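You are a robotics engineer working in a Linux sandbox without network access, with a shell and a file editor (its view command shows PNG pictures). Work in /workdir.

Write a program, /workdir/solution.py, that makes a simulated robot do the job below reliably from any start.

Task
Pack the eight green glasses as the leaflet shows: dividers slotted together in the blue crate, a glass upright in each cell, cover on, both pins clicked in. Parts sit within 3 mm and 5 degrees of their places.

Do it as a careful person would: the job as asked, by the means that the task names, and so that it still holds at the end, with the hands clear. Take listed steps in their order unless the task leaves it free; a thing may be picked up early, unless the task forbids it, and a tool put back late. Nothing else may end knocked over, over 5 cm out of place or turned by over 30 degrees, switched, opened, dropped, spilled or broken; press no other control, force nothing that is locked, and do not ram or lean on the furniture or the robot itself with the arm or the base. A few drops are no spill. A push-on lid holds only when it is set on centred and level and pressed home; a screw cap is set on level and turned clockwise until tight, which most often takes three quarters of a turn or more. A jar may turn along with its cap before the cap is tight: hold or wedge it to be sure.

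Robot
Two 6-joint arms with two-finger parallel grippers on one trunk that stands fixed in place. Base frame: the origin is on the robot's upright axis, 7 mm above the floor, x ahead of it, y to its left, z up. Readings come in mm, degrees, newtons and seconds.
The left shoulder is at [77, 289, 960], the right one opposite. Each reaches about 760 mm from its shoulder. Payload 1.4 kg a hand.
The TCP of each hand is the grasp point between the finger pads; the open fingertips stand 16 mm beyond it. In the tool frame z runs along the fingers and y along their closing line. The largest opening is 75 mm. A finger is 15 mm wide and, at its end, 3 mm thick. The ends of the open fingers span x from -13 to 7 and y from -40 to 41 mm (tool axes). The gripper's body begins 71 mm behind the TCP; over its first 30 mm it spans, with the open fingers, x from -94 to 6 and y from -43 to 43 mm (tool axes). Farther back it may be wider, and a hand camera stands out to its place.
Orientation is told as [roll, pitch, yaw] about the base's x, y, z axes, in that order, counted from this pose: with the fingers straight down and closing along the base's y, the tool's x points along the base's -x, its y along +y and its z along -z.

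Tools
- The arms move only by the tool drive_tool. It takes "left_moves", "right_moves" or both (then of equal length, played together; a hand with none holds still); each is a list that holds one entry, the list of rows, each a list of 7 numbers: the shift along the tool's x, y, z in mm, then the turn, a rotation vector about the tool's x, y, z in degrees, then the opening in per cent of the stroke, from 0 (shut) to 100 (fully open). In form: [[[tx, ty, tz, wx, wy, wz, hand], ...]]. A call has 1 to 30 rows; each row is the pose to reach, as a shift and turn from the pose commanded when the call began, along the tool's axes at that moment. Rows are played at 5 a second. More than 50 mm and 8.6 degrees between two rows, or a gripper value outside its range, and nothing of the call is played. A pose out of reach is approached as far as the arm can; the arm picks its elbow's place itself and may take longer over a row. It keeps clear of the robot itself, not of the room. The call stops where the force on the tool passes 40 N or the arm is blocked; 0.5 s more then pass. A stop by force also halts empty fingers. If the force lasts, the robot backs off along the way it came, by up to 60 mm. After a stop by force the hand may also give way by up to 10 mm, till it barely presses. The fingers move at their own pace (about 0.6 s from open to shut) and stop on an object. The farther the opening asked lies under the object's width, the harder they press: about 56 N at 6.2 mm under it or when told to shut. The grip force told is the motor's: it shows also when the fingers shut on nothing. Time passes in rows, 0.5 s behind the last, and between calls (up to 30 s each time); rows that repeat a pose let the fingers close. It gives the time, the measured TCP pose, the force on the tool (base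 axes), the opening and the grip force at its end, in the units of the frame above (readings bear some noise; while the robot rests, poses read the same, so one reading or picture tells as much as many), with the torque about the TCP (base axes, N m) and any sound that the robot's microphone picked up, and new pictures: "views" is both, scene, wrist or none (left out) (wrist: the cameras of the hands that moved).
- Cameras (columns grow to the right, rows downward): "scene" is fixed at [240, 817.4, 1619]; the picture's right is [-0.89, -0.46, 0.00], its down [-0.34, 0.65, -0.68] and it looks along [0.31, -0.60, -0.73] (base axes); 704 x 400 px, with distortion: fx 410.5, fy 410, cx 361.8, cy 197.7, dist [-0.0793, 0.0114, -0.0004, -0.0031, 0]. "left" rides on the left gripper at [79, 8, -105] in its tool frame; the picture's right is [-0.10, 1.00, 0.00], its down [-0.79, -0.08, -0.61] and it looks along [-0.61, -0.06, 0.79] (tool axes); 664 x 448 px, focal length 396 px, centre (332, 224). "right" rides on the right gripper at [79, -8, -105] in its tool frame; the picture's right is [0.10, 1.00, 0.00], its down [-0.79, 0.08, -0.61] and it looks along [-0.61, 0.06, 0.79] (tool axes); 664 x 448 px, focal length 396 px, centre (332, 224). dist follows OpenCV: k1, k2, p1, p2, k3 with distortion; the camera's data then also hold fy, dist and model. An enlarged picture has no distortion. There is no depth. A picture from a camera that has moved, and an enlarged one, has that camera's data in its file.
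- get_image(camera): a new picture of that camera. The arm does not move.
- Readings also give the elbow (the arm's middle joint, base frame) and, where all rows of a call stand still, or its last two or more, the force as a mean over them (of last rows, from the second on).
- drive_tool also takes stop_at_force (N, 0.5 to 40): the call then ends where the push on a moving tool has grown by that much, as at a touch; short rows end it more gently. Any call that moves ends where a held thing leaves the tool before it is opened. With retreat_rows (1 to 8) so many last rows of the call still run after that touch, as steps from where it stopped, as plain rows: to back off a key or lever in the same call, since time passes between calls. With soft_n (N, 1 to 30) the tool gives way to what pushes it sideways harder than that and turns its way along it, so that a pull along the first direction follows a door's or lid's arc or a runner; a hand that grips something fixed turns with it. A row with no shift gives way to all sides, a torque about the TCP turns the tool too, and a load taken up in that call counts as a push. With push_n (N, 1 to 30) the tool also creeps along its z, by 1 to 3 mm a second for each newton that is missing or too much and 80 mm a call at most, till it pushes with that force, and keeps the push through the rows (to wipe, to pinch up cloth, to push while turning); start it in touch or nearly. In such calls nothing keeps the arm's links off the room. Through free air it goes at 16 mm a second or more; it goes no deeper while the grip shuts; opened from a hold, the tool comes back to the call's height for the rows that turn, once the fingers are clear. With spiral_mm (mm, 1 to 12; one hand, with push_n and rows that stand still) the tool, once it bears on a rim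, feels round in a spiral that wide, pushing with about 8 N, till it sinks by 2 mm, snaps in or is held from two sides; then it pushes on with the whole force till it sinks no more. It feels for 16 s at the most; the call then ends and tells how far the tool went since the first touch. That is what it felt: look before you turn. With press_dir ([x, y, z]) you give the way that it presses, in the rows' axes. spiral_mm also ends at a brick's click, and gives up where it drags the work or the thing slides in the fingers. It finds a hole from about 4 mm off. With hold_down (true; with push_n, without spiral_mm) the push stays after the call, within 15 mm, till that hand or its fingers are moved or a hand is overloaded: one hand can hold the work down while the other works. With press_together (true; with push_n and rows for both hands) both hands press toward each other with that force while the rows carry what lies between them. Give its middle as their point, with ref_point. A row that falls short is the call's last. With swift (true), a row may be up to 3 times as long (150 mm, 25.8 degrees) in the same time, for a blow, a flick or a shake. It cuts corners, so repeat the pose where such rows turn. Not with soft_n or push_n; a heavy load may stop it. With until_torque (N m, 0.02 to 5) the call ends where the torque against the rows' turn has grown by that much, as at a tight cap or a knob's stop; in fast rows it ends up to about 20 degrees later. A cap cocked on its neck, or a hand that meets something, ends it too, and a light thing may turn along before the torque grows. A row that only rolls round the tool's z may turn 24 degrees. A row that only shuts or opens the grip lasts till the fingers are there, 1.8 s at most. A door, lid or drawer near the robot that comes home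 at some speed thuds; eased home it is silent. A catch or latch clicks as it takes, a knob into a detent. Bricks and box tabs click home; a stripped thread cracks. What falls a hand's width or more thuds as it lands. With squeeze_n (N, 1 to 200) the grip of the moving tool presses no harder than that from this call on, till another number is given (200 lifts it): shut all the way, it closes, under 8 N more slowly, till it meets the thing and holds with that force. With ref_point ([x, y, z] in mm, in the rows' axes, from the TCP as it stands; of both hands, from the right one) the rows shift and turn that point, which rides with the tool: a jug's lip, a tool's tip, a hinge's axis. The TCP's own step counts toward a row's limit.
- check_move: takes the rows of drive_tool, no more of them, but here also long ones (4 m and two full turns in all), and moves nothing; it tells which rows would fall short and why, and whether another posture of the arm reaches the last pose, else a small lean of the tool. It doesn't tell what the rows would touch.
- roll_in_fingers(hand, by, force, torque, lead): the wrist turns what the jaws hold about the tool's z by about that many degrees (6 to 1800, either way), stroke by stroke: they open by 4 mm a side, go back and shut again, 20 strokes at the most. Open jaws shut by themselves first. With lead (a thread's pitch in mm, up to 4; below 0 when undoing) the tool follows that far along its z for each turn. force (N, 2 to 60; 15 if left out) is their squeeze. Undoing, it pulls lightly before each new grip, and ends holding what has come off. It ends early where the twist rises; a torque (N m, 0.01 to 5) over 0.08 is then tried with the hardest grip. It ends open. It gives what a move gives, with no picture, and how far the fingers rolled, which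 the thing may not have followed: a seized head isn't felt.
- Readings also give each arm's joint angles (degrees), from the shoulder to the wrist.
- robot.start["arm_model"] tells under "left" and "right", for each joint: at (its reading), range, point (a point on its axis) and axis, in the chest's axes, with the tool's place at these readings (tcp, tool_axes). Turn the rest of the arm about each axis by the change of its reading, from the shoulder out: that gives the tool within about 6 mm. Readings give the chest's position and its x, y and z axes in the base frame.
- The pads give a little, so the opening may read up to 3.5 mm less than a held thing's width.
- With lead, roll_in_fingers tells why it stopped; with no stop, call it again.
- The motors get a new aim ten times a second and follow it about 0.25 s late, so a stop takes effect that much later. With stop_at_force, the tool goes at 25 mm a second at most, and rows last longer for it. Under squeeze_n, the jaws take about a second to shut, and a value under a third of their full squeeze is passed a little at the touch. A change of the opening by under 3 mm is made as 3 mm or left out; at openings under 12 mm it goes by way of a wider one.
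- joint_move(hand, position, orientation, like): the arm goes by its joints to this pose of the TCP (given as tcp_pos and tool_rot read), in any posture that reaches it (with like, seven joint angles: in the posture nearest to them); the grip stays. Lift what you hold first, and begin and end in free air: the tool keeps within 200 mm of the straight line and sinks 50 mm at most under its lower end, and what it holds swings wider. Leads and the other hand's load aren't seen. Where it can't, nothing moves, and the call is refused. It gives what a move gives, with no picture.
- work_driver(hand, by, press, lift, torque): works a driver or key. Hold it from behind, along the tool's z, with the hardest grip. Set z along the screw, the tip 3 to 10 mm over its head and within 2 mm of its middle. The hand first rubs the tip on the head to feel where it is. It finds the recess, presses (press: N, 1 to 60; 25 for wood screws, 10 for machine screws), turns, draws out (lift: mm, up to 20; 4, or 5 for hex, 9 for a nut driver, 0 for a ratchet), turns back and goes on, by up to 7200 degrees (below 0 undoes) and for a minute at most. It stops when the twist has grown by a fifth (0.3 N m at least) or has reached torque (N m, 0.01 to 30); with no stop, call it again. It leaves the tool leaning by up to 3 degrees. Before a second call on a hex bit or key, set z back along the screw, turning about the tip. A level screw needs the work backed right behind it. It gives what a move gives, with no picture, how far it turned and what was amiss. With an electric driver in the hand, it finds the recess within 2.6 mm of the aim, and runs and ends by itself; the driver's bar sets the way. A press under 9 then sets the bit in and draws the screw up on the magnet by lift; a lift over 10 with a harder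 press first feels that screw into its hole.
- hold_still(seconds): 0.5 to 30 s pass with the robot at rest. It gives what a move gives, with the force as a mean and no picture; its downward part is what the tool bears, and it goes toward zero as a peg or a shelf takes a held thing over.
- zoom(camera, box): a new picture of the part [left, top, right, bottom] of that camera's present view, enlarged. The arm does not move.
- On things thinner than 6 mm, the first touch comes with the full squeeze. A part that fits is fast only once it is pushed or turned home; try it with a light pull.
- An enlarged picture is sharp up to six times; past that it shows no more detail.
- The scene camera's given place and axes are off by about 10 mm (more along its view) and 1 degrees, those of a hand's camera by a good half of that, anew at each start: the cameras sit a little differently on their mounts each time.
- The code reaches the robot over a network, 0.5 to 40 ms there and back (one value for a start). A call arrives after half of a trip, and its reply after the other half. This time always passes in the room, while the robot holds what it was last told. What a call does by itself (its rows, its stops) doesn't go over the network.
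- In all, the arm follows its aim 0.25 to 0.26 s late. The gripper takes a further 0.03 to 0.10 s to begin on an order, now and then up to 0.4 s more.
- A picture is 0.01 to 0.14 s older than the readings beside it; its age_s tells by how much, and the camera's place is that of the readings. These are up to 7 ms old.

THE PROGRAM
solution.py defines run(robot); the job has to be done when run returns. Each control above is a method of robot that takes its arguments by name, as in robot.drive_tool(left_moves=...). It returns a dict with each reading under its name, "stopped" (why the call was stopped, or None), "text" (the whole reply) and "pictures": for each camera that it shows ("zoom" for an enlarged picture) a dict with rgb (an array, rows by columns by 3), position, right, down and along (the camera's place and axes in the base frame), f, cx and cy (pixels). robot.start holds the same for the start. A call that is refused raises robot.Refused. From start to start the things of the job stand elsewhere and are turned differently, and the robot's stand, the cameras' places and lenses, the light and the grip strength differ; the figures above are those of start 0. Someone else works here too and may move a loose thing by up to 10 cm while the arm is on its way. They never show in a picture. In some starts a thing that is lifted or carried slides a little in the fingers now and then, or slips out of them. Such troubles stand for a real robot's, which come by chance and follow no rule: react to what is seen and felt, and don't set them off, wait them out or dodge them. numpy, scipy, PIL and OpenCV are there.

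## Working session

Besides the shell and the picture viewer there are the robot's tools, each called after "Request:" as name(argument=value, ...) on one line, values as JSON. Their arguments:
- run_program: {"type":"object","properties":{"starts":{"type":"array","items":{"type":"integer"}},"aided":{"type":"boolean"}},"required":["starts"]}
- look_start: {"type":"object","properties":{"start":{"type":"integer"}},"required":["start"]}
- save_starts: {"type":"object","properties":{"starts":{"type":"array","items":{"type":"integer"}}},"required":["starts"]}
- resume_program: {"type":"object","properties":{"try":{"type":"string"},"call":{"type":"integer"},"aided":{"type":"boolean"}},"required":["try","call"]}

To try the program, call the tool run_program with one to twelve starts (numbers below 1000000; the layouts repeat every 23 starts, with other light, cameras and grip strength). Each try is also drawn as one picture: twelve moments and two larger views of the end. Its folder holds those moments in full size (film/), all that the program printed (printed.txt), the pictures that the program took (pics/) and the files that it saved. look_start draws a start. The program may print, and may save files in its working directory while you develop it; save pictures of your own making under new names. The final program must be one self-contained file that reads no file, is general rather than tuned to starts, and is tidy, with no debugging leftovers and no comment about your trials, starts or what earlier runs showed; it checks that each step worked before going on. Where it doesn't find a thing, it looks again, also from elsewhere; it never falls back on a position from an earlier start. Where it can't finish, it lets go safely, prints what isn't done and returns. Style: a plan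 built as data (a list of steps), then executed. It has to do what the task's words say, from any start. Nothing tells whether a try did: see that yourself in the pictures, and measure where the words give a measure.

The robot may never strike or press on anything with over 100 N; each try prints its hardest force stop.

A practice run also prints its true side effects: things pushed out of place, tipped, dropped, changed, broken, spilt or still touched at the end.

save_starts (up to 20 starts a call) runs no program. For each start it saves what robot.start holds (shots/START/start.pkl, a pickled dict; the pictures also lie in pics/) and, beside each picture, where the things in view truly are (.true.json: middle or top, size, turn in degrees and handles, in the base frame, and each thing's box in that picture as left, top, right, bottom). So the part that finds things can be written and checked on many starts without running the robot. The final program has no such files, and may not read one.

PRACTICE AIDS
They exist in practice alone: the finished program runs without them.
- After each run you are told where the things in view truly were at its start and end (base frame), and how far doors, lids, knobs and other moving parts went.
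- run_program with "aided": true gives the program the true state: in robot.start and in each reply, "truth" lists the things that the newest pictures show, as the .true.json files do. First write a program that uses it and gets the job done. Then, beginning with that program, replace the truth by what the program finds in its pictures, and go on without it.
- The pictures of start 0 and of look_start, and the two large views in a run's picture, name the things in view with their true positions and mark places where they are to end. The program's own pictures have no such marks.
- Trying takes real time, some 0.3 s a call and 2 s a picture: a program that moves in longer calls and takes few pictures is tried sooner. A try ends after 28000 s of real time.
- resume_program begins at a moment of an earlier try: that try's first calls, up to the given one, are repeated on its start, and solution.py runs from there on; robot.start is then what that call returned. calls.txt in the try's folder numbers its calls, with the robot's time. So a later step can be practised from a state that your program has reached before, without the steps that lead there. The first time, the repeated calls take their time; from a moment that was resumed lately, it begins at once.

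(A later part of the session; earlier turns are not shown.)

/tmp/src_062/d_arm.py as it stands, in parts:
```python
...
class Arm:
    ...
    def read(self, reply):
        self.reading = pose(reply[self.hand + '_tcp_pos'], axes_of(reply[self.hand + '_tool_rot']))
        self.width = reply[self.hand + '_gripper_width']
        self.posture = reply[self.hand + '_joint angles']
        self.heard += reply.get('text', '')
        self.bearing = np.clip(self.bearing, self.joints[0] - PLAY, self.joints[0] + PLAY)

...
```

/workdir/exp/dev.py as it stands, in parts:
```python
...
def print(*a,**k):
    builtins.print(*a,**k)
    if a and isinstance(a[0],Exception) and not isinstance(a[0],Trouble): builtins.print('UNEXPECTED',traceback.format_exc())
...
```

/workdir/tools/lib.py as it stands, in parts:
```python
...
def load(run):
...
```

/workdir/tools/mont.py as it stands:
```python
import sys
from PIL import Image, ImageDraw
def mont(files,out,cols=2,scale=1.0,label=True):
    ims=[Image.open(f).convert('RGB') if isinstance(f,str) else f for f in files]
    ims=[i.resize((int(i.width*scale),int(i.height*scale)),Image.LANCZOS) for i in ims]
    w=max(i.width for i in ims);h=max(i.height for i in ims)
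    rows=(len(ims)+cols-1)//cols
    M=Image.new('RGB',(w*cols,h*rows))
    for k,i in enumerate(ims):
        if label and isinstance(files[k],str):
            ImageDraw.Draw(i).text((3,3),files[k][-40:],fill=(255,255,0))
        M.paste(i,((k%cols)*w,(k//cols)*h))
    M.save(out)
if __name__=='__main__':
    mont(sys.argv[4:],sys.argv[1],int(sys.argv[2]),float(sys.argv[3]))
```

Request:
run_program(starts=[123,124,125,126,127,128,129,130,131,132,133,134], aided=true)

```text
start 123: the program ran to its end; ended at 1061 s after 776 calls; force stops 0; side effects: none; picture: runs/062_start123/film.png
truly, at the start (base frame, mm): blue glass crate middle [398.0, 163.0, 771.0], turned 7.0 degrees; long divider middle [318.0, 538.0, 776.0], turned 11.0 degrees; short divider middle [383.0, 594.0, 776.0], turned 11.0 degrees; short divider middle [236.0, 565.0, 776.0], turned 11.0 degrees; short divider middle [302.0, 621.0, 776.0], turned 11.0 degrees; green dessert glass middle [554.0, -34.0, 789.0], turned -75.0 degrees; green dessert glass middle [574.0, -111.0, 789.0], turned -75.0 degrees; green dessert glass middle [563.0, -222.0, 789.0], turned 131.0 degrees; green dessert glass middle [476.0, -54.0, 789.0], turned -75.0 degrees; green dessert glass middle [497.0, -131.0, 789.0], turned -75.0 degrees; green dessert glass middle [427.0, -146.0, 789.0], turned -39.0 degrees; green dessert glass middle [399.0, -74.0, 789.0], turned -75.0 degrees; green dessert glass middle [333.0, -150.0, 786.0], turned -106.0 degrees; clear crate cover middle [337.0, 444.0, 788.0], turned 11.0 degrees; red locking pin middle [496.0, -237.0, 765.0], turned -58.0 degrees; red locking pin middle [323.0, -80.0, 764.0], turned -140.0 degrees
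truly, at the end (base frame, mm): blue glass crate middle [357.0, 163.0, 771.0], turned -84.0 degrees; long divider middle [357.0, 163.0, 772.0], turned -84.0 degrees; short divider middle [363.0, 99.0, 772.0], turned 6.0 degrees; short divider middle [357.0, 163.0, 772.0], turned 6.0 degrees; short divider middle [350.0, 227.0, 772.0], turned 6.0 degrees; green dessert glass middle [390.0, 135.0, 785.0], turned -62.0 degrees; green dessert glass middle [324.0, 191.0, 785.0], turned -46.0 degrees; green dessert glass middle [397.0, 70.0, 785.0], turned 171.0 degrees; green dessert glass middle [384.0, 198.0, 785.0], turned -68.0 degrees; green dessert glass middle [330.0, 128.0, 785.0], turned -45.0 degrees; green dessert glass middle [338.0, 65.0, 785.0], turned -18.0 degrees; green dessert glass middle [377.0, 261.0, 785.0], turned -66.0 degrees; green dessert glass middle [319.0, 256.0, 785.0], turned 66.0 degrees; clear crate cover middle [357.0, 163.0, 816.0], turned -84.0 degrees; red locking pin middle [373.0, 11.0, 793.0], turned -83.0 degrees; red locking pin middle [341.0, 315.0, 793.0], turned 101.0 degrees

start 124: the program ran to its end; ended at 2764 s after 1884 calls; force stops 0; side effects: crate pin on the floor; dessert glass broken; picture: runs/062_start124/film.png
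truly, at the start (base frame, mm): blue glass crate middle [417.0, -93.0, 769.0], turned -143.0 degrees; long divider middle [504.0, 255.0, 774.0], turned -14.0 degrees; short divider middle [587.0, 278.0, 774.0], turned -14.0 degrees; short divider middle [441.0, 314.0, 774.0], turned -14.0 degrees; short divider middle [524.0, 337.0, 774.0], turned -14.0 degrees; green dessert glass middle [480.0, -365.0, 787.0], turned -106.0 degrees; green dessert glass middle [458.0, -442.0, 787.0], turned -106.0 degrees; green dessert glass middle [436.0, -519.0, 787.0], turned -106.0 degrees; green dessert glass middle [352.0, -334.0, 787.0], turned -34.0 degrees; green dessert glass middle [381.0, -420.0, 787.0], turned -106.0 degrees; green dessert glass middle [376.0, -490.0, 787.0], turned -103.0 degrees; green dessert glass middle [234.0, -397.0, 787.0], turned 160.0 degrees; green dessert glass middle [298.0, -444.0, 787.0], turned -179.0 degrees; clear crate cover middle [481.0, 162.0, 786.0], turned -14.0 degrees; red locking pin middle [155.0, -497.0, 755.0], turned -154.0 degrees; red locking pin middle [285.0, -320.0, 763.0], turned 0.0 degrees
truly, at the end (base frame, mm): blue glass crate middle [390.0, -83.0, 769.0], turned -102.0 degrees; long divider middle [390.0, -83.0, 770.0], turned -102.0 degrees; short divider middle [376.0, -146.0, 770.0], turned -12.0 degrees; short divider middle [404.0, -20.0, 770.0], turned -13.0 degrees; short divider middle [390.0, -83.0, 770.0], turned -13.0 degrees; green dessert glass middle [427.0, -58.0, 783.0], turned -114.0 degrees; green dessert glass middle [440.0, 4.0, 783.0], turned -67.0 degrees; green dessert glass middle [382.0, 17.0, 783.0], turned -55.0 degrees; green dessert glass middle [354.0, -108.0, 783.0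], turned -18.0 degrees; green dessert glass middle [367.0, -46.0, 783.0], turned -69.0 degrees; green dessert glass middle [412.0, -121.0, 783.0], turned -46.0 degrees; green dessert glass middle [399.0, -183.0, 783.0], turned 162.0 degrees; clear crate cover middle [481.0, 162.0, 786.0], turned -14.0 degrees; red locking pin middle [155.0, -497.0, 755.0], turned -154.0 degrees; glass board middle [367.0, -416.0, 758.0], turned -106.0 degrees

start 125: the program ran to its end; ended at 924 s after 695 calls; force stops 0; side effects: none; picture: runs/062_start125/film.png
truly, at the start (base frame, mm): blue glass crate middle [426.0, 0.0, 771.0], turned 93.0 degrees; long divider middle [392.0, 373.0, 776.0], turned 5.0 degrees; short divider middle [463.0, 422.0, 776.0], turned 5.0 degrees; short divider middle [313.0, 408.0, 776.0], turned 5.0 degrees; short divider middle [384.0, 457.0, 776.0], turned 5.0 degrees; green dessert glass middle [598.0, -220.0, 789.0], turned -45.0 degrees; green dessert glass middle [584.0, -299.0, 789.0], turned -82.0 degrees; green dessert glass middle [603.0, -384.0, 789.0], turned 93.0 degrees; green dessert glass middle [494.0, -230.0, 789.0], turned -82.0 degrees; green dessert glass middle [504.0, -309.0, 789.0], turned -82.0 degrees; green dessert glass middle [527.0, -410.0, 789.0], turned 51.0 degrees; green dessert glass middle [425.0, -287.0, 789.0], turned 10.0 degrees; green dessert glass middle [341.0, -315.0, 787.0], turned -136.0 degrees; clear crate cover middle [401.0, 277.0, 789.0], turned 5.0 degrees; red locking pin middle [456.0, -397.0, 778.0], turned -82.0 degrees; red locking pin middle [432.0, -344.0, 766.0], turned -63.0 degrees
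truly, at the end (base frame, mm): blue glass crate middle [426.0, 1.0, 771.0], turned 93.0 degrees; long divider middle [426.0, 0.0, 772.0], turned -87.0 degrees; short divider middle [429.0, -63.0, 772.0], turned 2.0 degrees; short divider middle [423.0, 64.0, 772.0], turned 2.0 degrees; short divider middle [426.0, 1.0, 772.0], turned 2.0 degrees; green dessert glass middle [451.0, 96.0, 785.0], turned -10.0 degrees; green dessert glass middle [454.0, 33.0, 785.0], turned -45.0 degrees; green dessert glass middle [393.0, 95.0, 785.0], turned 145.0 degrees; green dessert glass middle [395.0, 32.0, 785.0], turned -53.0 degrees; green dessert glass middle [461.0, -94.0, 785.0], turned -41.0 degrees; green dessert glass middle [457.0, -30.0, 785.0], turned 106.0 degrees; green dessert glass middle [397.0, -33.0, 785.0], turned 49.0 degrees; green dessert glass middle [401.0, -96.0, 785.0], turned -172.0 degrees; clear crate cover middle [427.0, 1.0, 817.0], turned -87.0 degrees; red locking pin middle [419.0, 153.0, 793.0], turned 169.0 degrees; red locking pin middle [433.0, -152.0, 794.0], turned -96.0 degrees

start 126: the program ran to its end; ended at 1055 s after 786 calls; force stops 0; side effects: none; picture: runs/062_start126/film.png
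truly, at the start (base frame, mm): blue glass crate middle [513.0, 107.0, 755.0], turned 171.0 degrees; long divider middle [441.0, 444.0, 760.0], turned 16.0 degrees; short divider middle [501.0, 505.0, 760.0], turned 16.0 degrees; short divider middle [357.0, 463.0, 760.0], turned 16.0 degrees; short divider middle [418.0, 524.0, 760.0], turned 16.0 degrees; green dessert glass middle [597.0, -62.0, 765.0], turned -62.0 degrees; green dessert glass middle [683.0, -255.0, 773.0], turned -80.0 degrees; green dessert glass middle [727.0, -116.0, 770.0], turned -147.0 degrees; green dessert glass middle [594.0, -143.0, 773.0], turned -78.0 degrees; green dessert glass middle [611.0, -221.0, 773.0], turned -78.0 degrees; green dessert glass middle [457.0, -275.0, 771.0], turned 90.0 degrees; green dessert glass middle [456.0, -166.0, 773.0], turned 14.0 degrees; green dessert glass middle [532.0, -238.0, 773.0], turned -78.0 degrees; clear crate cover middle [468.0, 352.0, 772.0], turned 16.0 degrees; red locking pin middle [514.0, -143.0, 749.0], turned -23.0 degrees; red locking pin middle [469.0, -363.0, 741.0], turned -146.0 degrees
truly, at the end (base frame, mm): blue glass crate middle [425.0, 61.0, 755.0], turned 101.0 degrees; long divider middle [426.0, 61.0, 756.0], turned -79.0 degrees; short divider middle [425.0, 61.0, 756.0], turned 11.0 degrees; short divider middle [414.0, 123.0, 756.0], turned 10.0 degrees; short divider middle [437.0, -2.0, 756.0], turned 10.0 degrees; green dessert glass middle [379.0, 150.0, 769.0], turned -24.0 degrees; green dessert glass middle [450.0, 98.0, 769.0], turned -62.0 degrees; green dessert glass middle [437.0, 159.0, 769.0], turned -132.0 degrees; green dessert glass middle [461.0, 35.0, 769.0], turned -43.0 degrees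; green dessert glass middle [390.0, 87.0, 769.0], turned -39.0 degrees; green dessert glass middle [416.0, -38.0, 769.0], turned 48.0 degrees; green dessert glass middle [402.0, 23.0, 769.0], turned 47.0 degrees; green dessert glass middle [473.0, -29.0, 769.0], turned -39.0 degrees; clear crate cover middle [425.0, 61.0, 800.0], turned -79.0 degrees; red locking pin middle [453.0, -89.0, 777.0], turned -88.0 degrees; red locking pin middle [398.0, 211.0, 777.0], turned -178.0 degrees

start 127: the program ran to its end; ended at 1022 s after 781 calls; force stops 0; side effects: none; picture: runs/062_start127/film.png
truly, at the start (base frame, mm): blue glass crate middle [491.0, 45.0, 762.0], turned -96.0 degrees; long divider middle [516.0, 406.0, 767.0], turned -5.0 degrees; short divider middle [595.0, 441.0, 767.0], turned -5.0 degrees; short divider middle [445.0, 455.0, 767.0], turned -5.0 degrees; short divider middle [524.0, 490.0, 767.0], turned -5.0 degrees; green dessert glass middle [529.0, -191.0, 781.0], turned -40.0 degrees; green dessert glass middle [501.0, -287.0, 781.0], turned -97.0 degrees; green dessert glass middle [512.0, -366.0, 781.0], turned 43.0 degrees; green dessert glass middle [431.0, -197.0, 781.0], turned -97.0 degrees; green dessert glass middle [422.0, -277.0, 781.0], turned -97.0 degrees; green dessert glass middle [412.0, -356.0, 781.0], turned -97.0 degrees; green dessert glass middle [322.0, -149.0, 781.0], turned 35.0 degrees; green dessert glass middle [323.0, -286.0, 781.0], turned -62.0 degrees; clear crate cover middle [507.0, 311.0, 780.0], turned -5.0 degrees; red locking pin middle [352.0, -349.0, 769.0], turned -97.0 degrees; red locking pin middle [264.0, -354.0, 757.0], turned -115.0 degrees
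truly, at the end (base frame, mm): blue glass crate middle [491.0, 45.0, 762.0], turned -96.0 degrees; long divider middle [492.0, 45.0, 763.0], turned -96.0 degrees; short divider middle [485.0, -18.0, 763.0], turned -6.0 degrees; short divider middle [498.0, 109.0, 763.0], turned -6.0 degrees; short divider middle [492.0, 45.0, 763.0], turned -6.0 degrees; green dessert glass middle [471.0, 144.0, 777.0], turned -14.0 degrees; green dessert glass middle [464.0, 79.0, 777.0], turned -66.0 degrees; green dessert glass middle [524.0, 74.0, 777.0], turned 80.0 degrees; green dessert glass middle [517.0, 10.0, 777.0], turned -81.0 degrees; green dessert glass middle [513.0, -53.0, 777.0], turned -68.0 degrees; green dessert glass middle [457.0, 16.0, 777.0], turned -63.0 degrees; green dessert glass middle [530.0, 138.0, 777.0], turned 45.0 degrees; green dessert glass middle [452.0, -46.0, 777.0], turned -54.0 degrees; clear crate cover middle [492.0, 46.0, 808.0], turned -96.0 degrees; red locking pin middle [476.0, -106.0, 785.0], turned 178.0 degrees; red locking pin middle [506.0, 197.0, 785.0], turned 93.0 degrees

start 128: the program ran to its end; ended at 1121 s after 799 calls; force stops 0; side effects: none; picture: runs/062_start128/film.png
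truly, at the start (base frame, mm): blue glass crate middle [484.0, 236.0, 754.0], turned 149.0 degrees; long divider middle [420.0, 583.0, 759.0], turned 15.0 degrees; short divider middle [482.0, 643.0, 759.0], turned 15.0 degrees; short divider middle [336.0, 605.0, 759.0], turned 15.0 degrees; short divider middle [398.0, 665.0, 759.0], turned 15.0 degrees; green dessert glass middle [596.0, 2.0, 772.0], turned -79.0 degrees; green dessert glass middle [632.0, -68.0, 772.0], turned 55.0 degrees; green dessert glass middle [627.0, -155.0, 772.0], turned -79.0 degrees; green dessert glass middle [526.0, 10.0, 772.0], turned 27.0 degrees; green dessert glass middle [551.0, -87.0, 772.0], turned 21.0 degrees; green dessert glass middle [549.0, -171.0, 772.0], turned -79.0 degrees; green dessert glass middle [410.0, 1.0, 772.0], turned 38.0 degrees; green dessert glass middle [433.0, -93.0, 772.0], turned -170.0 degrees; clear crate cover middle [444.0, 490.0, 772.0], turned 15.0 degrees; red locking pin middle [395.0, -195.0, 743.0], turned 130.0 degrees; red locking pin middle [431.0, -194.0, 761.0], turned -79.0 degrees
truly, at the end (base frame, mm): blue glass crate middle [391.0, 212.0, 754.0], turned 102.0 degrees; long divider middle [391.0, 212.0, 755.0], turned -78.0 degrees; short divider middle [405.0, 149.0, 755.0], turned 13.0 degrees; short divider middle [377.0, 274.0, 755.0], turned 13.0 degrees; short divider middle [391.0, 212.0, 755.0], turned 13.0 degrees; green dessert glass middle [441.0, 128.0, 768.0], turned -57.0 degrees; green dessert glass middle [427.0, 189.0, 768.0], turned 97.0 degrees; green dessert glass middle [368.0, 173.0, 768.0], turned -51.0 degrees; green dessert glass middle [414.0, 249.0, 768.0], turned 31.0 degrees; green dessert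 glass middle [356.0, 236.0, 768.0], turned -17.0 degrees; green dessert glass middle [382.0, 114.0, 768.0], turned -46.0 degrees; green dessert glass middle [341.0, 298.0, 768.0], turned 131.0 degrees; green dessert glass middle [401.0, 311.0, 768.0], turned -149.0 degrees; clear crate cover middle [391.0, 212.0, 800.0], turned -78.0 degrees; red locking pin middle [423.0, 63.0, 777.0], turned -57.0 degrees; red locking pin middle [358.0, 361.0, 777.0], turned -76.0 degrees

start 129: the program ran to its end; ended at 1107 s after 799 calls; force stops 0; side effects: none; picture: runs/062_start129/film.png
truly, at the start (base frame, mm): blue glass crate middle [425.0, 174.0, 768.0], turned 117.0 degrees; long divider middle [403.0, 535.0, 773.0], turned 12.0 degrees; short divider middle [468.0, 592.0, 773.0], turned 12.0 degrees; short divider middle [321.0, 561.0, 773.0], turned 12.0 degrees; short divider middle [386.0, 617.0, 773.0], turned 12.0 degrees; green dessert glass middle [614.0, -34.0, 786.0], turned -77.0 degrees; green dessert glass middle [632.0, -112.0, 786.0], turned -77.0 degrees; green dessert glass middle [650.0, -190.0, 786.0], turned -77.0 degrees; green dessert glass middle [536.0, -53.0, 786.0], turned -77.0 degrees; green dessert glass middle [554.0, -131.0, 786.0], turned -77.0 degrees; green dessert glass middle [572.0, -208.0, 786.0], turned -77.0 degrees; green dessert glass middle [458.0, -71.0, 786.0], turned -77.0 degrees; green dessert glass middle [386.0, -127.0, 784.0], turned -156.0 degrees; clear crate cover middle [423.0, 441.0, 786.0], turned 12.0 degrees; red locking pin middle [525.0, -246.0, 763.0], turned -71.0 degrees; red locking pin middle [481.0, -140.0, 763.0], turned 155.0 degrees
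truly, at the end (base frame, mm): blue glass crate middle [424.0, 174.0, 768.0], turned 117.0 degrees; long divider middle [424.0, 175.0, 769.0], turned -63.0 degrees; short divider middle [395.0, 231.0, 769.0], turned 27.0 degrees; short divider middle [424.0, 174.0, 769.0], turned 27.0 degrees; green dessert glass middle [383.0, 190.0, 782.0], turned -49.0 degrees; green dessert glass middle [467.0, 160.0, 782.0], turned -34.0 degrees; green dessert glass middle [436.0, 217.0, 782.0], turned -51.0 degrees; green dessert glass middle [407.0, 274.0, 782.0], turned -50.0 degrees; green dessert glass middle [355.0, 246.0, 782.0], turned -131.0 degrees; clear crate cover middle [424.0, 175.0, 814.0], turned -63.0 degrees; red locking pin middle [355.0, 310.0, 790.0], turned 90.0 degrees; divider board middle [409.0, 506.0, 755.0], turned -78.0 degrees

start 130: the program ran to its end; ended at 1067 s after 779 calls; force stops 0; side effects: none; picture: runs/062_start130/film.png
truly, at the start (base frame, mm): blue glass crate middle [538.0, -241.0, 771.0], turned 144.0 degrees; long divider middle [614.0, 148.0, 776.0], turned -13.0 degrees; short divider middle [696.0, 172.0, 776.0], turned -13.0 degrees; short divider middle [550.0, 206.0, 776.0], turned -13.0 degrees; short divider middle [633.0, 230.0, 776.0], turned -13.0 degrees; green dessert glass middle [586.0, -461.0, 790.0], turned -103.0 degrees; green dessert glass middle [568.0, -539.0, 790.0], turned -103.0 degrees; green dessert glass middle [409.0, -368.0, 787.0], turned -98.0 degrees; green dessert glass middle [515.0, -431.0, 790.0], turned -157.0 degrees; green dessert glass middle [490.0, -520.0, 790.0], turned -103.0 degrees; green dessert glass middle [472.0, -598.0, 790.0], turned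 -103.0 degrees; green dessert glass middle [316.0, -545.0, 787.0], turned -78.0 degrees; green dessert glass middle [412.0, -502.0, 790.0], turned -103.0 degrees; clear crate cover middle [592.0, 54.0, 789.0], turned -13.0 degrees; red locking pin middle [310.0, -481.0, 758.0], turned 16.0 degrees; glass board middle [475.0, -517.0, 761.0], turned -103.0 degrees
truly, at the end (base frame, mm): blue glass crate middle [470.0, -197.0, 771.0], turned 108.0 degrees; long divider middle [470.0, -197.0, 772.0], turned -72.0 degrees; short divider middle [490.0, -258.0, 772.0], turned -162.0 degrees; short divider middle [451.0, -137.0, 772.0], turned -162.0 degrees; short divider middle [470.0, -197.0, 772.0], turned -162.0 degrees; green dessert glass middle [470.0, -96.0, 786.0], turned -27.0 degrees; green dessert glass middle [528.0, -280.0, 786.0], turned -97.0 degrees; green dessert glass middle [490.0, -158.0, 786.0], turned 173.0 degrees; green dessert glass middle [413.0, -114.0, 786.0], turned -84.0 degrees; green dessert glass middle [509.0, -218.0, 786.0], turned -95.0 degrees; green dessert glass middle [470.0, -298.0, 786.0], turned -93.0 degrees; green dessert glass middle [432.0, -176.0, 786.0], turned -16.0 degrees; green dessert glass middle [451.0, -237.0, 786.0], turned -96.0 degrees; clear crate cover middle [470.0, -198.0, 817.0], turned -72.0 degrees; red locking pin middle [517.0, -343.0, 794.0], turned -93.0 degrees; red locking pin middle [423.0, -52.0, 794.0], turned 120.0 degrees

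start 131: the program ran to its end; ended at 1088 s after 778 calls; force stops 0; side effects: none; picture: runs/062_start131/film.png
truly, at the start (base frame, mm): blue glass crate middle [422.0, 201.0, 764.0], turned -33.0 degrees; long divider middle [365.0, 566.0, 769.0], turned 17.0 degrees; short divider middle [424.0, 629.0, 769.0], turned 17.0 degrees; short divider middle [280.0, 584.0, 769.0], turned 17.0 degrees; short divider middle [339.0, 647.0, 769.0], turned 17.0 degrees; green dessert glass middle [595.0, -14.0, 782.0], turned -82.0 degrees; green dessert glass middle [606.0, -94.0, 782.0], turned -82.0 degrees; green dessert glass middle [638.0, -161.0, 782.0], turned -95.0 degrees; green dessert glass middle [516.0, -26.0, 782.0], turned -82.0 degrees; green dessert glass middle [527.0, -105.0, 782.0], turned -82.0 degrees; green dessert glass middle [375.0, -65.0, 782.0], turned 0.0 degrees; green dessert glass middle [437.0, -37.0, 782.0], turned -82.0 degrees; green dessert glass middle [402.0, -169.0, 782.0], turned 7.0 degrees; clear crate cover middle [393.0, 475.0, 781.0], turned 17.0 degrees; red locking pin middle [479.0, -193.0, 771.0], turned -82.0 degrees; divider board middle [374.0, 538.0, 751.0], turned -73.0 degrees
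truly, at the end (base frame, mm): blue glass crate middle [344.0, 174.0, 764.0], turned -72.0 degrees; long divider middle [344.0, 174.0, 765.0], turned -72.0 degrees; short divider middle [364.0, 113.0, 765.0], turned 18.0 degrees; short divider middle [324.0, 235.0, 765.0], turned 17.0 degrees; short divider middle [343.0, 175.0, 765.0], turned 18.0 degrees; green dessert glass middle [381.0, 153.0, 778.0], turned -49.0 degrees; green dessert glass middle [305.0, 196.0, 778.0], turned -48.0 degrees; green dessert glass middle [286.0, 255.0, 778.0], turned -42.0 degrees; green dessert glass middle [401.0, 91.0, 778.0], turned -52.0 degrees; green dessert glass middle [325.0, 134.0, 778.0], turned -44.0 degrees; green dessert glass middle [344.0, 275.0, 778.0], turned 39.0 degrees; green dessert glass middle [364.0, 214.0, 778.0], turned -63.0 degrees; green dessert glass middle [345.0, 74.0, 778.0], turned 45.0 degrees; clear crate cover middle [344.0, 174.0, 809.0], turned -72.0 degrees; red locking pin middle [298.0, 320.0, 786.0], turned -101.0 degrees; red locking pin middle [390.0, 28.0, 787.0], turned -81.0 degrees

start 132: the program ran to its end; ended at 1130 s after 858 calls; force stops 0; side effects: none; picture: runs/062_start132/film.png
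truly, at the start (base frame, mm): blue glass crate middle [482.0, -47.0, 762.0], turned 129.0 degrees; long divider middle [494.0, 349.0, 767.0], turned 0.0 degrees; short divider middle [569.0, 390.0, 767.0], turned 0.0 degrees; short divider middle [419.0, 391.0, 767.0], turned 0.0 degrees; short divider middle [494.0, 433.0, 767.0], turned 0.0 degrees; green dessert glass middle [620.0, -284.0, 780.0], turned -72.0 degrees; green dessert glass middle [626.0, -352.0, 780.0], turned -83.0 degrees; green dessert glass middle [652.0, -429.0, 780.0], turned -116.0 degrees; green dessert glass middle [537.0, -282.0, 780.0], turned -83.0 degrees; green dessert glass middle [546.0, -362.0, 780.0], turned -83.0 degrees; green dessert glass middle [556.0, -441.0, 780.0], turned -83.0 degrees; green dessert glass middle [419.0, -301.0, 780.0], turned 89.0 degrees; green dessert glass middle [467.0, -371.0, 780.0], turned -83.0 degrees; clear crate cover middle [493.0, 253.0, 779.0], turned 0.0 degrees; red locking pin middle [501.0, -424.0, 756.0], turned 135.0 degrees; red locking pin middle [402.0, -416.0, 757.0], turned 169.0 degrees
truly, at the end (base frame, mm): blue glass crate middle [423.0, -26.0, 762.0], turned 89.0 degrees; long divider middle [424.0, -26.0, 763.0], turned -91.0 degrees; short divider middle [423.0, -90.0, 763.0], turned -1.0 degrees; short divider middle [424.0, -26.0, 763.0], turned -1.0 degrees; short divider middle [424.0, 38.0, 763.0], turned -1.0 degrees; green dessert glass middle [395.0, 70.0, 776.0], turned -34.0 degrees; green dessert glass middle [455.0, 70.0, 776.0], turned -29.0 degrees; green dessert glass middle [455.0, 6.0, 776.0], turned -67.0 degrees; green dessert glass middle [392.0, -58.0, 776.0], turned -52.0 degrees; green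 dessert glass middle [394.0, 6.0, 776.0], turned -39.0 degrees; green dessert glass middle [453.0, -59.0, 776.0], turned -35.0 degrees; green dessert glass middle [393.0, -122.0, 776.0], turned 42.0 degrees; green dessert glass middle [452.0, -122.0, 776.0], turned -117.0 degrees; clear crate cover middle [423.0, -26.0, 807.0], turned -91.0 degrees; red locking pin middle [425.0, 127.0, 784.0], turned 83.0 degrees; red locking pin middle [421.0, -178.0, 784.0], turned -81.0 degrees

start 133: the program ran to its end; ended at 1287 s after 926 calls; force stops 0; side effects: none; picture: runs/062_start133/film.png
truly, at the start (base frame, mm): blue glass crate middle [463.0, 153.0, 754.0], turned -1.0 degrees; long divider middle [381.0, 513.0, 759.0], turned 15.0 degrees; short divider middle [442.0, 573.0, 759.0], turned 15.0 degrees; short divider middle [297.0, 534.0, 759.0], turned 15.0 degrees; short divider middle [359.0, 594.0, 759.0], turned 15.0 degrees; green dessert glass middle [624.0, 0.0, 768.0], turned 0.0 degrees; green dessert glass middle [631.0, -138.0, 772.0], turned -78.0 degrees; green dessert glass middle [705.0, -216.0, 769.0], turned 47.0 degrees; green dessert glass middle [524.0, -61.0, 772.0], turned 179.0 degrees; green dessert glass middle [560.0, -139.0, 772.0], turned 123.0 degrees; green dessert glass middle [593.0, -244.0, 772.0], turned 31.0 degrees; green dessert glass middle [390.0, -53.0, 768.0], turned -154.0 degrees; green dessert glass middle [475.0, -172.0, 772.0], turned -78.0 degrees; clear crate cover middle [405.0, 420.0, 771.0], turned 15.0 degrees; red locking pin middle [426.0, -116.0, 748.0], turned 119.0 degrees; red locking pin middle [434.0, -222.0, 748.0], turned -67.0 degrees
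truly, at the end (base frame, mm): blue glass crate middle [460.0, 148.0, 754.0], turned -77.0 degrees; long divider middle [460.0, 148.0, 755.0], turned -77.0 degrees; short divider middle [446.0, 210.0, 755.0], turned 13.0 degrees; short divider middle [474.0, 85.0, 755.0], turned 13.0 degrees; green dessert glass middle [481.0, 186.0, 768.0], turned 20.0 degrees; green dessert glass middle [511.0, 62.0, 768.0], turned -39.0 degrees; green dessert glass middle [496.0, 123.0, 768.0], turned 45.0 degrees; green dessert glass middle [467.0, 248.0, 768.0], turned -170.0 degrees; green dessert glass middle [437.0, 110.0, 768.0], turned 161.0 degrees; green dessert glass middle [424.0, 172.0, 768.0], turned 75.0 degrees; green dessert glass middle [410.0, 235.0, 768.0], turned -22.0 degrees; green dessert glass middle [451.0, 48.0, 768.0], turned -44.0 degrees; clear crate cover middle [459.0, 148.0, 799.0], turned -77.0 degrees; red locking pin middle [494.0, -1.0, 777.0], turned -68.0 degrees; red locking pin middle [426.0, 297.0, 777.0], turned 165.0 degrees; divider board middle [388.0, 484.0, 741.0], turned -75.0 degrees

start 134: the program ran to its end; ended at 1073 s after 810 calls; force stops 0; side effects: none; picture: runs/062_start134/film.png
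truly, at the start (base frame, mm): blue glass crate middle [427.0, 33.0, 755.0], turned -177.0 degrees; long divider middle [444.0, 381.0, 760.0], turned 6.0 degrees; short divider middle [514.0, 431.0, 760.0], turned 6.0 degrees; short divider middle [365.0, 415.0, 760.0], turned 6.0 degrees; short divider middle [435.0, 465.0, 760.0], turned 6.0 degrees; green dessert glass middle [575.0, -231.0, 773.0], turned -167.0 degrees; green dessert glass middle [557.0, -156.0, 765.0], turned 12.0 degrees; green dessert glass middle [575.0, -399.0, 773.0], turned 107.0 degrees; green dessert glass middle [478.0, -223.0, 773.0], turned 128.0 degrees; green dessert glass middle [478.0, -316.0, 773.0], turned -87.0 degrees; green dessert glass middle [482.0, -396.0, 773.0], turned -87.0 degrees; green dessert glass middle [332.0, -185.0, 770.0], turned 61.0 degrees; green dessert glass middle [360.0, -312.0, 773.0], turned -81.0 degrees; clear crate cover middle [454.0, 286.0, 773.0], turned 6.0 degrees; red locking pin middle [331.0, -258.0, 750.0], turned -132.0 degrees; red locking pin middle [264.0, -402.0, 742.0], turned -164.0 degrees
truly, at the end (base frame, mm): blue glass crate middle [425.0, 28.0, 755.0], turned -84.0 degrees; long divider middle [425.0, 28.0, 756.0], turned -84.0 degrees; short divider middle [431.0, -36.0, 756.0], turned 5.0 degrees; short divider middle [419.0, 91.0, 756.0], turned 5.0 degrees; short divider middle [424.0, 28.0, 756.0], turned 5.0 degrees; green dessert glass middle [451.0, 63.0, 769.0], turned -134.0 degrees; green dessert glass middle [458.0, -2.0, 769.0], turned 41.0 degrees; green dessert glass middle [386.0, 121.0, 769.0], turned 166.0 degrees; green dessert glass middle [464.0, -65.0, 769.0], turned 161.0 degrees; green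 dessert glass middle [391.0, 57.0, 769.0], turned -45.0 degrees; green dessert glass middle [398.0, -7.0, 769.0], turned -27.0 degrees; green dessert glass middle [446.0, 125.0, 769.0], turned 104.0 degrees; green dessert glass middle [405.0, -71.0, 769.0], turned -110.0 degrees; clear crate cover middle [424.0, 28.0, 801.0], turned -84.0 degrees; red locking pin middle [439.0, -124.0, 778.0], turned -59.0 degrees; red locking pin middle [410.0, 180.0, 777.0], turned 139.0 degrees
```

```bash
cd /workdir && python3 tools/s.py 062; python3 tools/fin.py 062
```

```text
123: @ Lcr0>@ Llo5.@ Lsh5. Lsh5. Lsh5.@ Rgl15. Rgl15. Lgl15. Rgl20. Lgl13. Lgl25. Rgl25. Rgl25.@ Lco5.@ Rpi2> Rpi31!!. push!!*! Lpi2> Lpi32!!. push!!*!@ [1061s p217 cpu 58] 
124: @ Rcr0>@ Llo5.@ Lsh5. Lsh10. Lsh20.@ Rgl0. Rgl0. Rgl10. Rgl5. Rgl5. Rgl10. Rgl10. Rgl5 <c486p151 stopped in row 8 (right hand): the held thing left the tool; the commanded pose > <c487p151 heard: crash> <c487p151 the right arm was stopped: stopped in row 8 (right hand): the held thing left th> <c488p151 heard: thud> <c743p270 no glass is to be seen> <c1882p805 Not done: stand a glass in each cell; put the cover on; click both pins in; take> [2764s p805 cpu 307] 
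125:  Llo5.@ Lsh5~F.. Lsh5. Lsh10.@ Rgl10. Rgl15. Rgl15. Rgl17. Rgl15. Rgl20. Rgl25. Rgl25.@ Lco15.@ Rpi55> <c594p178 the right forearm leant on something, up to 6 N> <c595p178 the right forearm leant on something, up to 6 N> Lpi32!!. push!!!*! Rpi32!!. push!!!*!@ [924s p202 cpu 36] 
126: @ Lcr0>@ Llo5.@ Lsh5. Lsh5. Lsh5.@ Rgl15. Rgl19. Rgl15. Rgl25. Rgl25. Rgl30. Rgl40. Rgl60> Rgl35.@ Lco5.@ Rpi32!!. push!!!!*! Rpi1> Lpi38!!. push!!!*!@ [1055s p223 cpu 61] 
127:  Llo5.@ Lsh5. Lsh10. Lsh15.@ Rgl10. Rgl15. Lgl20. Rgl20. Rgl25. Rgl25. Rgl35. Rgl35. Lgl20.@ Lco10.@ Rpi0!!. push!!*! Rpi2> Lpi32!!. push!!!*!@ [1022s p214 cpu 39] 
128: @ Lcr0>@ Llo5.@ Lsh5. Lsh5. Lsh15.@ Lgl10. Rgl20. Lgl25. Rgl25. Lgl0. Lgl25. Rgl25. Rgl35. Lgl5. Rgl35.@ Lco5.@ Lpi41!!. push!!!*! Rpi14> Rpi31!!. push!!*!@ [1120s p232 cpu 55] 
129:  Llo5.@ Lsh5. Lsh5. Lsh10.@ Lgl10. Lgl25. Rgl25. Rgl30. Lgl35. Rgl40. Lgl20. Rgl40.. Rgl40.@ Lco5.@ Rpi2> Rpi32!!. push!!!!*! Rpi2> Lpi32!!. push!!!!*!@ [1107s p228 cpu 45] 
130: @ Rcr10>@ Llo35~F..@@ Rcr10>@ Lsh35. Lsh40. Lsh40.@@ Rcr0>@ Rgl10. Rgl18. Rgl10. Rgl15. Rgl4. Rgl20. Rgl25. Rgl25.@ Lco45.@ Rpi32!!. push!!!*! Rpi13> Rpi32!!. push!*!@ [1067s p225 cpu 59] 
131: @ Lcr0>@ Llo5.@ Lsh0. Lsh5. Lsh10.@ Rgl15. Lgl16. Rgl15. Lgl21. Rgl20. Rgl30. Rgl35. Rgl35.@ Lco5.@ Lpi46!!. push!!*! Rpi13> Rpi32!!. push!!!!!!!!!! push!!!!*!@ [1088s p214 cpu 52] 
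132: @ Rcr0>@ Llo5.@ Lsh5. Lsh5. Lsh10.@ Rgl5. Rgl5. Rgl15. Rgl15. Rgl20. Rgl25. Lgl20. Rgl30. Lgl15. Rgl35.@ Lco10.@ Rpi2> Lpi32!!. push!!!*! Rpi28> Rpi32!!. push!!!*!@ [1130s p242 cpu 44] 
133: @ Lcr0>@ Llo5.@ Lsh5. Lsh5. Lsh5.@ Lgl10. Rgl20. Rgl25. Lgl30. Rgl30. Lgl20. Rgl35. Lgl43. Rgl48@. Lgl20.@ Lco5.@ Rpi31!!. push!!!!*! Rpi2 <c840p234 the pin is not where it was> Rpi2> Lpi31!!. push!*!@ [1286s p258 cpu 67] 
134: @ Rcr10>@ Llo5~F.~F.G.@ Lsh5. Lsh5. Lsh5.@ Rgl5. Rgl10. Rgl15. Rgl15. Lgl24. Rgl15. Rgl20. Rgl20.@ Lco5.@ Rpi2> Lpi32!!. push!!*! Rpi33!!. push!!!!*!@ [1072s p230 cpu 54] 
062_start123 lo 0.0/0/0 | sh 0.8/0/0 | gl 2.0/0/0 | co 0.0/0/0 | pi 0.4/0/1 0.4/0/0
062_start124 lo 0.0/0/0 | sh 0.8/0/0 | gl(7!) 1.4/0/0 | co(0!)  | pi(0!) 
062_start125 lo 1.0/0/0 | sh 1.0/0/0 | gl 2.4/0/0 | co 1.0/0/0 | pi 1.0/0/0 1.3/0/2
062_start126 lo 1.0/0/0 | sh 1.5/0/0 | gl 2.3/0/0 | co 0.0/0/0 | pi 1.2/0/1 2.1/0/1
062_start127 lo 1.0/0/0 | sh 1.0/0/0 | gl 2.3/0/0 | co 1.4/0/0 | pi 1.1/1/1 1.0/1/3
062_start128 lo 0.0/0/0 | sh 0.9/0/0 | gl 3.7/0/0 | co 0.0/0/0 | pi 1.3/1/1 0.3/0/1
062_start129 lo 1.0/0/0 | sh 1.0/0/0 | gl 2.0/0/0 | co 1.0/0/0 | pi 1.1/0/0 0.3/0/1
062_start130 lo 0.0/0/0 | sh 1.2/0/0 | gl 1.5/0/0 | co 1.0/0/0 | pi 1.1/1/0 0.1/1/2
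062_start131 lo 0.0/0/0 | sh 1.4/0/0 | gl 1.5/0/0 | co 0.0/0/0 | pi 1.5/0/0 1.5/0/3
062_start132 lo 1.0/0/0 | sh 1.1/0/0 | gl 1.8/0/0 | co 0.0/0/0 | pi 0.9/0/1 0.8/0/3
062_start133 lo 0.0/0/0 | sh 1.0/0/0 | gl 1.4/0/0 | co 1.0/0/0 | pi 0.6/1/1 0.6/1/0
062_start134 lo 0.0/0/0 | sh 1.0/0/0 | gl 2.0/0/0 | co 1.0/0/0 | pi 1.0/0/0 2.0/1/2
```

```bash
cd /workdir && cat > tools/t_fall.py <<'E'
"""how high loads are carried, and from how high they fell"""
from lib import *
import re
for d in sorted(glob.glob('runs/0*')):
    f=d+'/out.txt'
    if not os.path.exists(f): continue
    s=open(f).read()
    if 'left the tool' not in s or 'practice drop' in s or 'resumed' in s: continue
    try: D=pickle.load(open(d+'/dev.pkl','rb'))
    except Exception: continue
    for i,(name,kw,r) in enumerate(D['calls']):
        if r.get('stopped') and 'left the tool' in r['stopped']:
            h='left' if 'left_moves' in kw else 'right'; p=[q for q in D['pics'] if q['n']<=i][-1]
            prev=[c[2] for c in D['calls'][:i] if h+'_tcp_pos' in c[2]]
            k=max(j for j,c in enumerate(prev) if c[h+'_gripper_width']>prev[-1][h+'_gripper_width']+3)
            print(d[5:],i,p['held'],'rise %.0f'%(r[h+'_tcp_pos'][2]-prev[k+1][h+'_tcp_pos'][2]),'from',prev[k+1][h+'_tcp_pos'],'at',r[h+'_tcp_pos'],[re.findall('heard.*',c[2].get('text','')) for c in D['calls'][i:i+3]])
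E
python3 tools/t_fall.py; grep -n "leant" -B14 -A3 runs/062_start125/out.txt | cut -c1-200
```

```text
020_start11 101 crate rise 121 from [495.9, 169.4, 766.2] at [488.2, 156.5, 887.2] [[], [], []]
020_start13 441 glass rise 139 from [591.8, 8.0, 806.9] at [546.7, 67.6, 945.8] [['heard: thud'], [], []]
027_start11 785 cover rise 117 from [469.3, 352.9, 805.2] at [460.4, 144.8, 921.9] [[], [], []]
044_start29 508 None rise 90 from [458.2, -177.3, 797.5] at [461.6, -176.4, 887.0] [[], [], []]
044_start61 482 None rise 66 from [513.0, -431.3, 815.9] at [514.3, -431.9, 881.5] [[], [], []]
045_start63 584 None rise 71 from [625.1, -349.7, 805.1] at [631.6, -350.8, 875.7] [[], [], []]
045_start63 603 None rise 74 from [651.3, -428.3, 805.2] at [658.6, -429.1, 879.1] [[], [], []]
045_start65 322 None rise 63 from [481.1, -397.3, 802.1] at [483.4, -397.3, 865.2] [[], [], []]
045_start71 335 None rise 65 from [501.2, -211.4, 809.2] at [503.4, -212.6, 874.0] [[], [], []]
045_start71 403 None rise 86 from [486.5, -237.5, 806.0] at [488.3, -238.5, 892.0] [[], [], []]
045_start71 582 None rise 86 from [632.1, -365.6, 813.6] at [637.9, -370.7, 899.9] [[], [], []]
049_start100 391 None rise 89 from [321.1, -158.3, 821.4] at [325.4, -158.6, 910.4] [['heard: crash'], [], []]
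049_start107 472 None rise 90 from [468.1, -601.1, 801.8] at [472.3, -601.0, 891.7] [[], [], []]
049_start108 350 glass rise 129 from [523.9, -101.1, 807.8] at [468.3, -11.2, 937.1] [['heard: thud'], [], []]
049_start109 362 glass rise 125 from [544.0, -360.7, 813.9] at [524.8, -261.7, 939.3] [['heard: thud'], [], []]
050_start104 437 None rise 63 from [490.6, 426.3, 788.1] at [491.8, 426.7, 851.1] [[], [], []]
052_start104 567 None rise 57 from [506.4, 310.8, 817.3] at [510.1, 311.2, 873.9] [[], [], []]
052_start117 352 None rise 81 from [517.0, -315.4, 818.5] at [517.9, -316.6, 899.2] [[], [], []]
052_start117 438 glass rise 128 from [515.7, -102.5, 812.2] at [460.6, -72.1, 940.1] [['heard: thud'], [], []]
052_start122 614 None rise 98 from [649.0, -312.9, 816.2] at [654.7, -315.8, 913.7] [[], [], []]
062_start124 485 None rise 85 from [227.0, -410.5, 814.7] at [228.5, -409.0, 899.5] [[], ['heard: crash'], ['heard: thud']]
390-[572 737s p172]   fit see_crate 0.99 328 [0.1 0.1 0.1 0.1 0.  0. ]
391-[572 737s p172] locate_crate -> [434.1   3.3 749. ] 92.97882541714579
392-[572 737s p172] CARRY pin 2 call 572 cpu 31
393-[576 748s p173] ROUTE call 576 cpu 32
394-[576 748s p173] TAKE right pin [ 466.2 -394.4  779.9] tilt 0 lean 55 cost 3.9 grip 5
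395-[578 753s p174]   fit see_thing 0.78 91 [-3.5 -3.2 -0.8 -0.3  1.1  0. ]
396-[583 759s p175]   fit see_thing 0.68 78 [-0.3  0.7  0.5  0.7 -0.9 -0. ]
397-[585 760s p176]   fit see_thing 0.68 77 [-0.2 -0.  -0.2  0.3 -0.3 -0. ]
398-[587 763s p176] take -> width 19.5 lag [-0.1  0.1  0.1 -0.7  0.   0. ]
399-[589 764s p177]   fit see_held 0.99 66 [ 2.5  0.1  0.1 -0.2 -0.9 -0.1]
400-[589 764s p177] see_held -> width 19.5 true-est [ 1.   6.3 -0.5] yaw 8.3 tilt 0/0.4
401-[589 764s p177] SET_DOWN [ 308.  -141.   757.9]
402-[591 769s p178]   fit see_held 1.00 66 [ 0.4  0.  -0.9 -0.1 -0.5  0.1]
403-[591 769s p178] see_held -> width 19.5 true-est [-0.5  1.7  1.8] yaw -3.5 tilt 87/86.4
404:[594 774s p178] TEXT drive_tool None the right forearm leant on something, up to 6 N
405:[595 775s p178] TEXT drive_tool None the right forearm leant on something, up to 6 N
406-[600 781s p179] ROUTE call 600 cpu 34
407-[601 786s p179] TAKE left pin [ 305.8 -116.   755.3] tilt 88 lean 32 cost 4.0 grip 15
408-[603 792s p180]   fit see_thing 0.94 81 [ 2.9 -1.9 -2.  -0.5  0.7  0. ]
```

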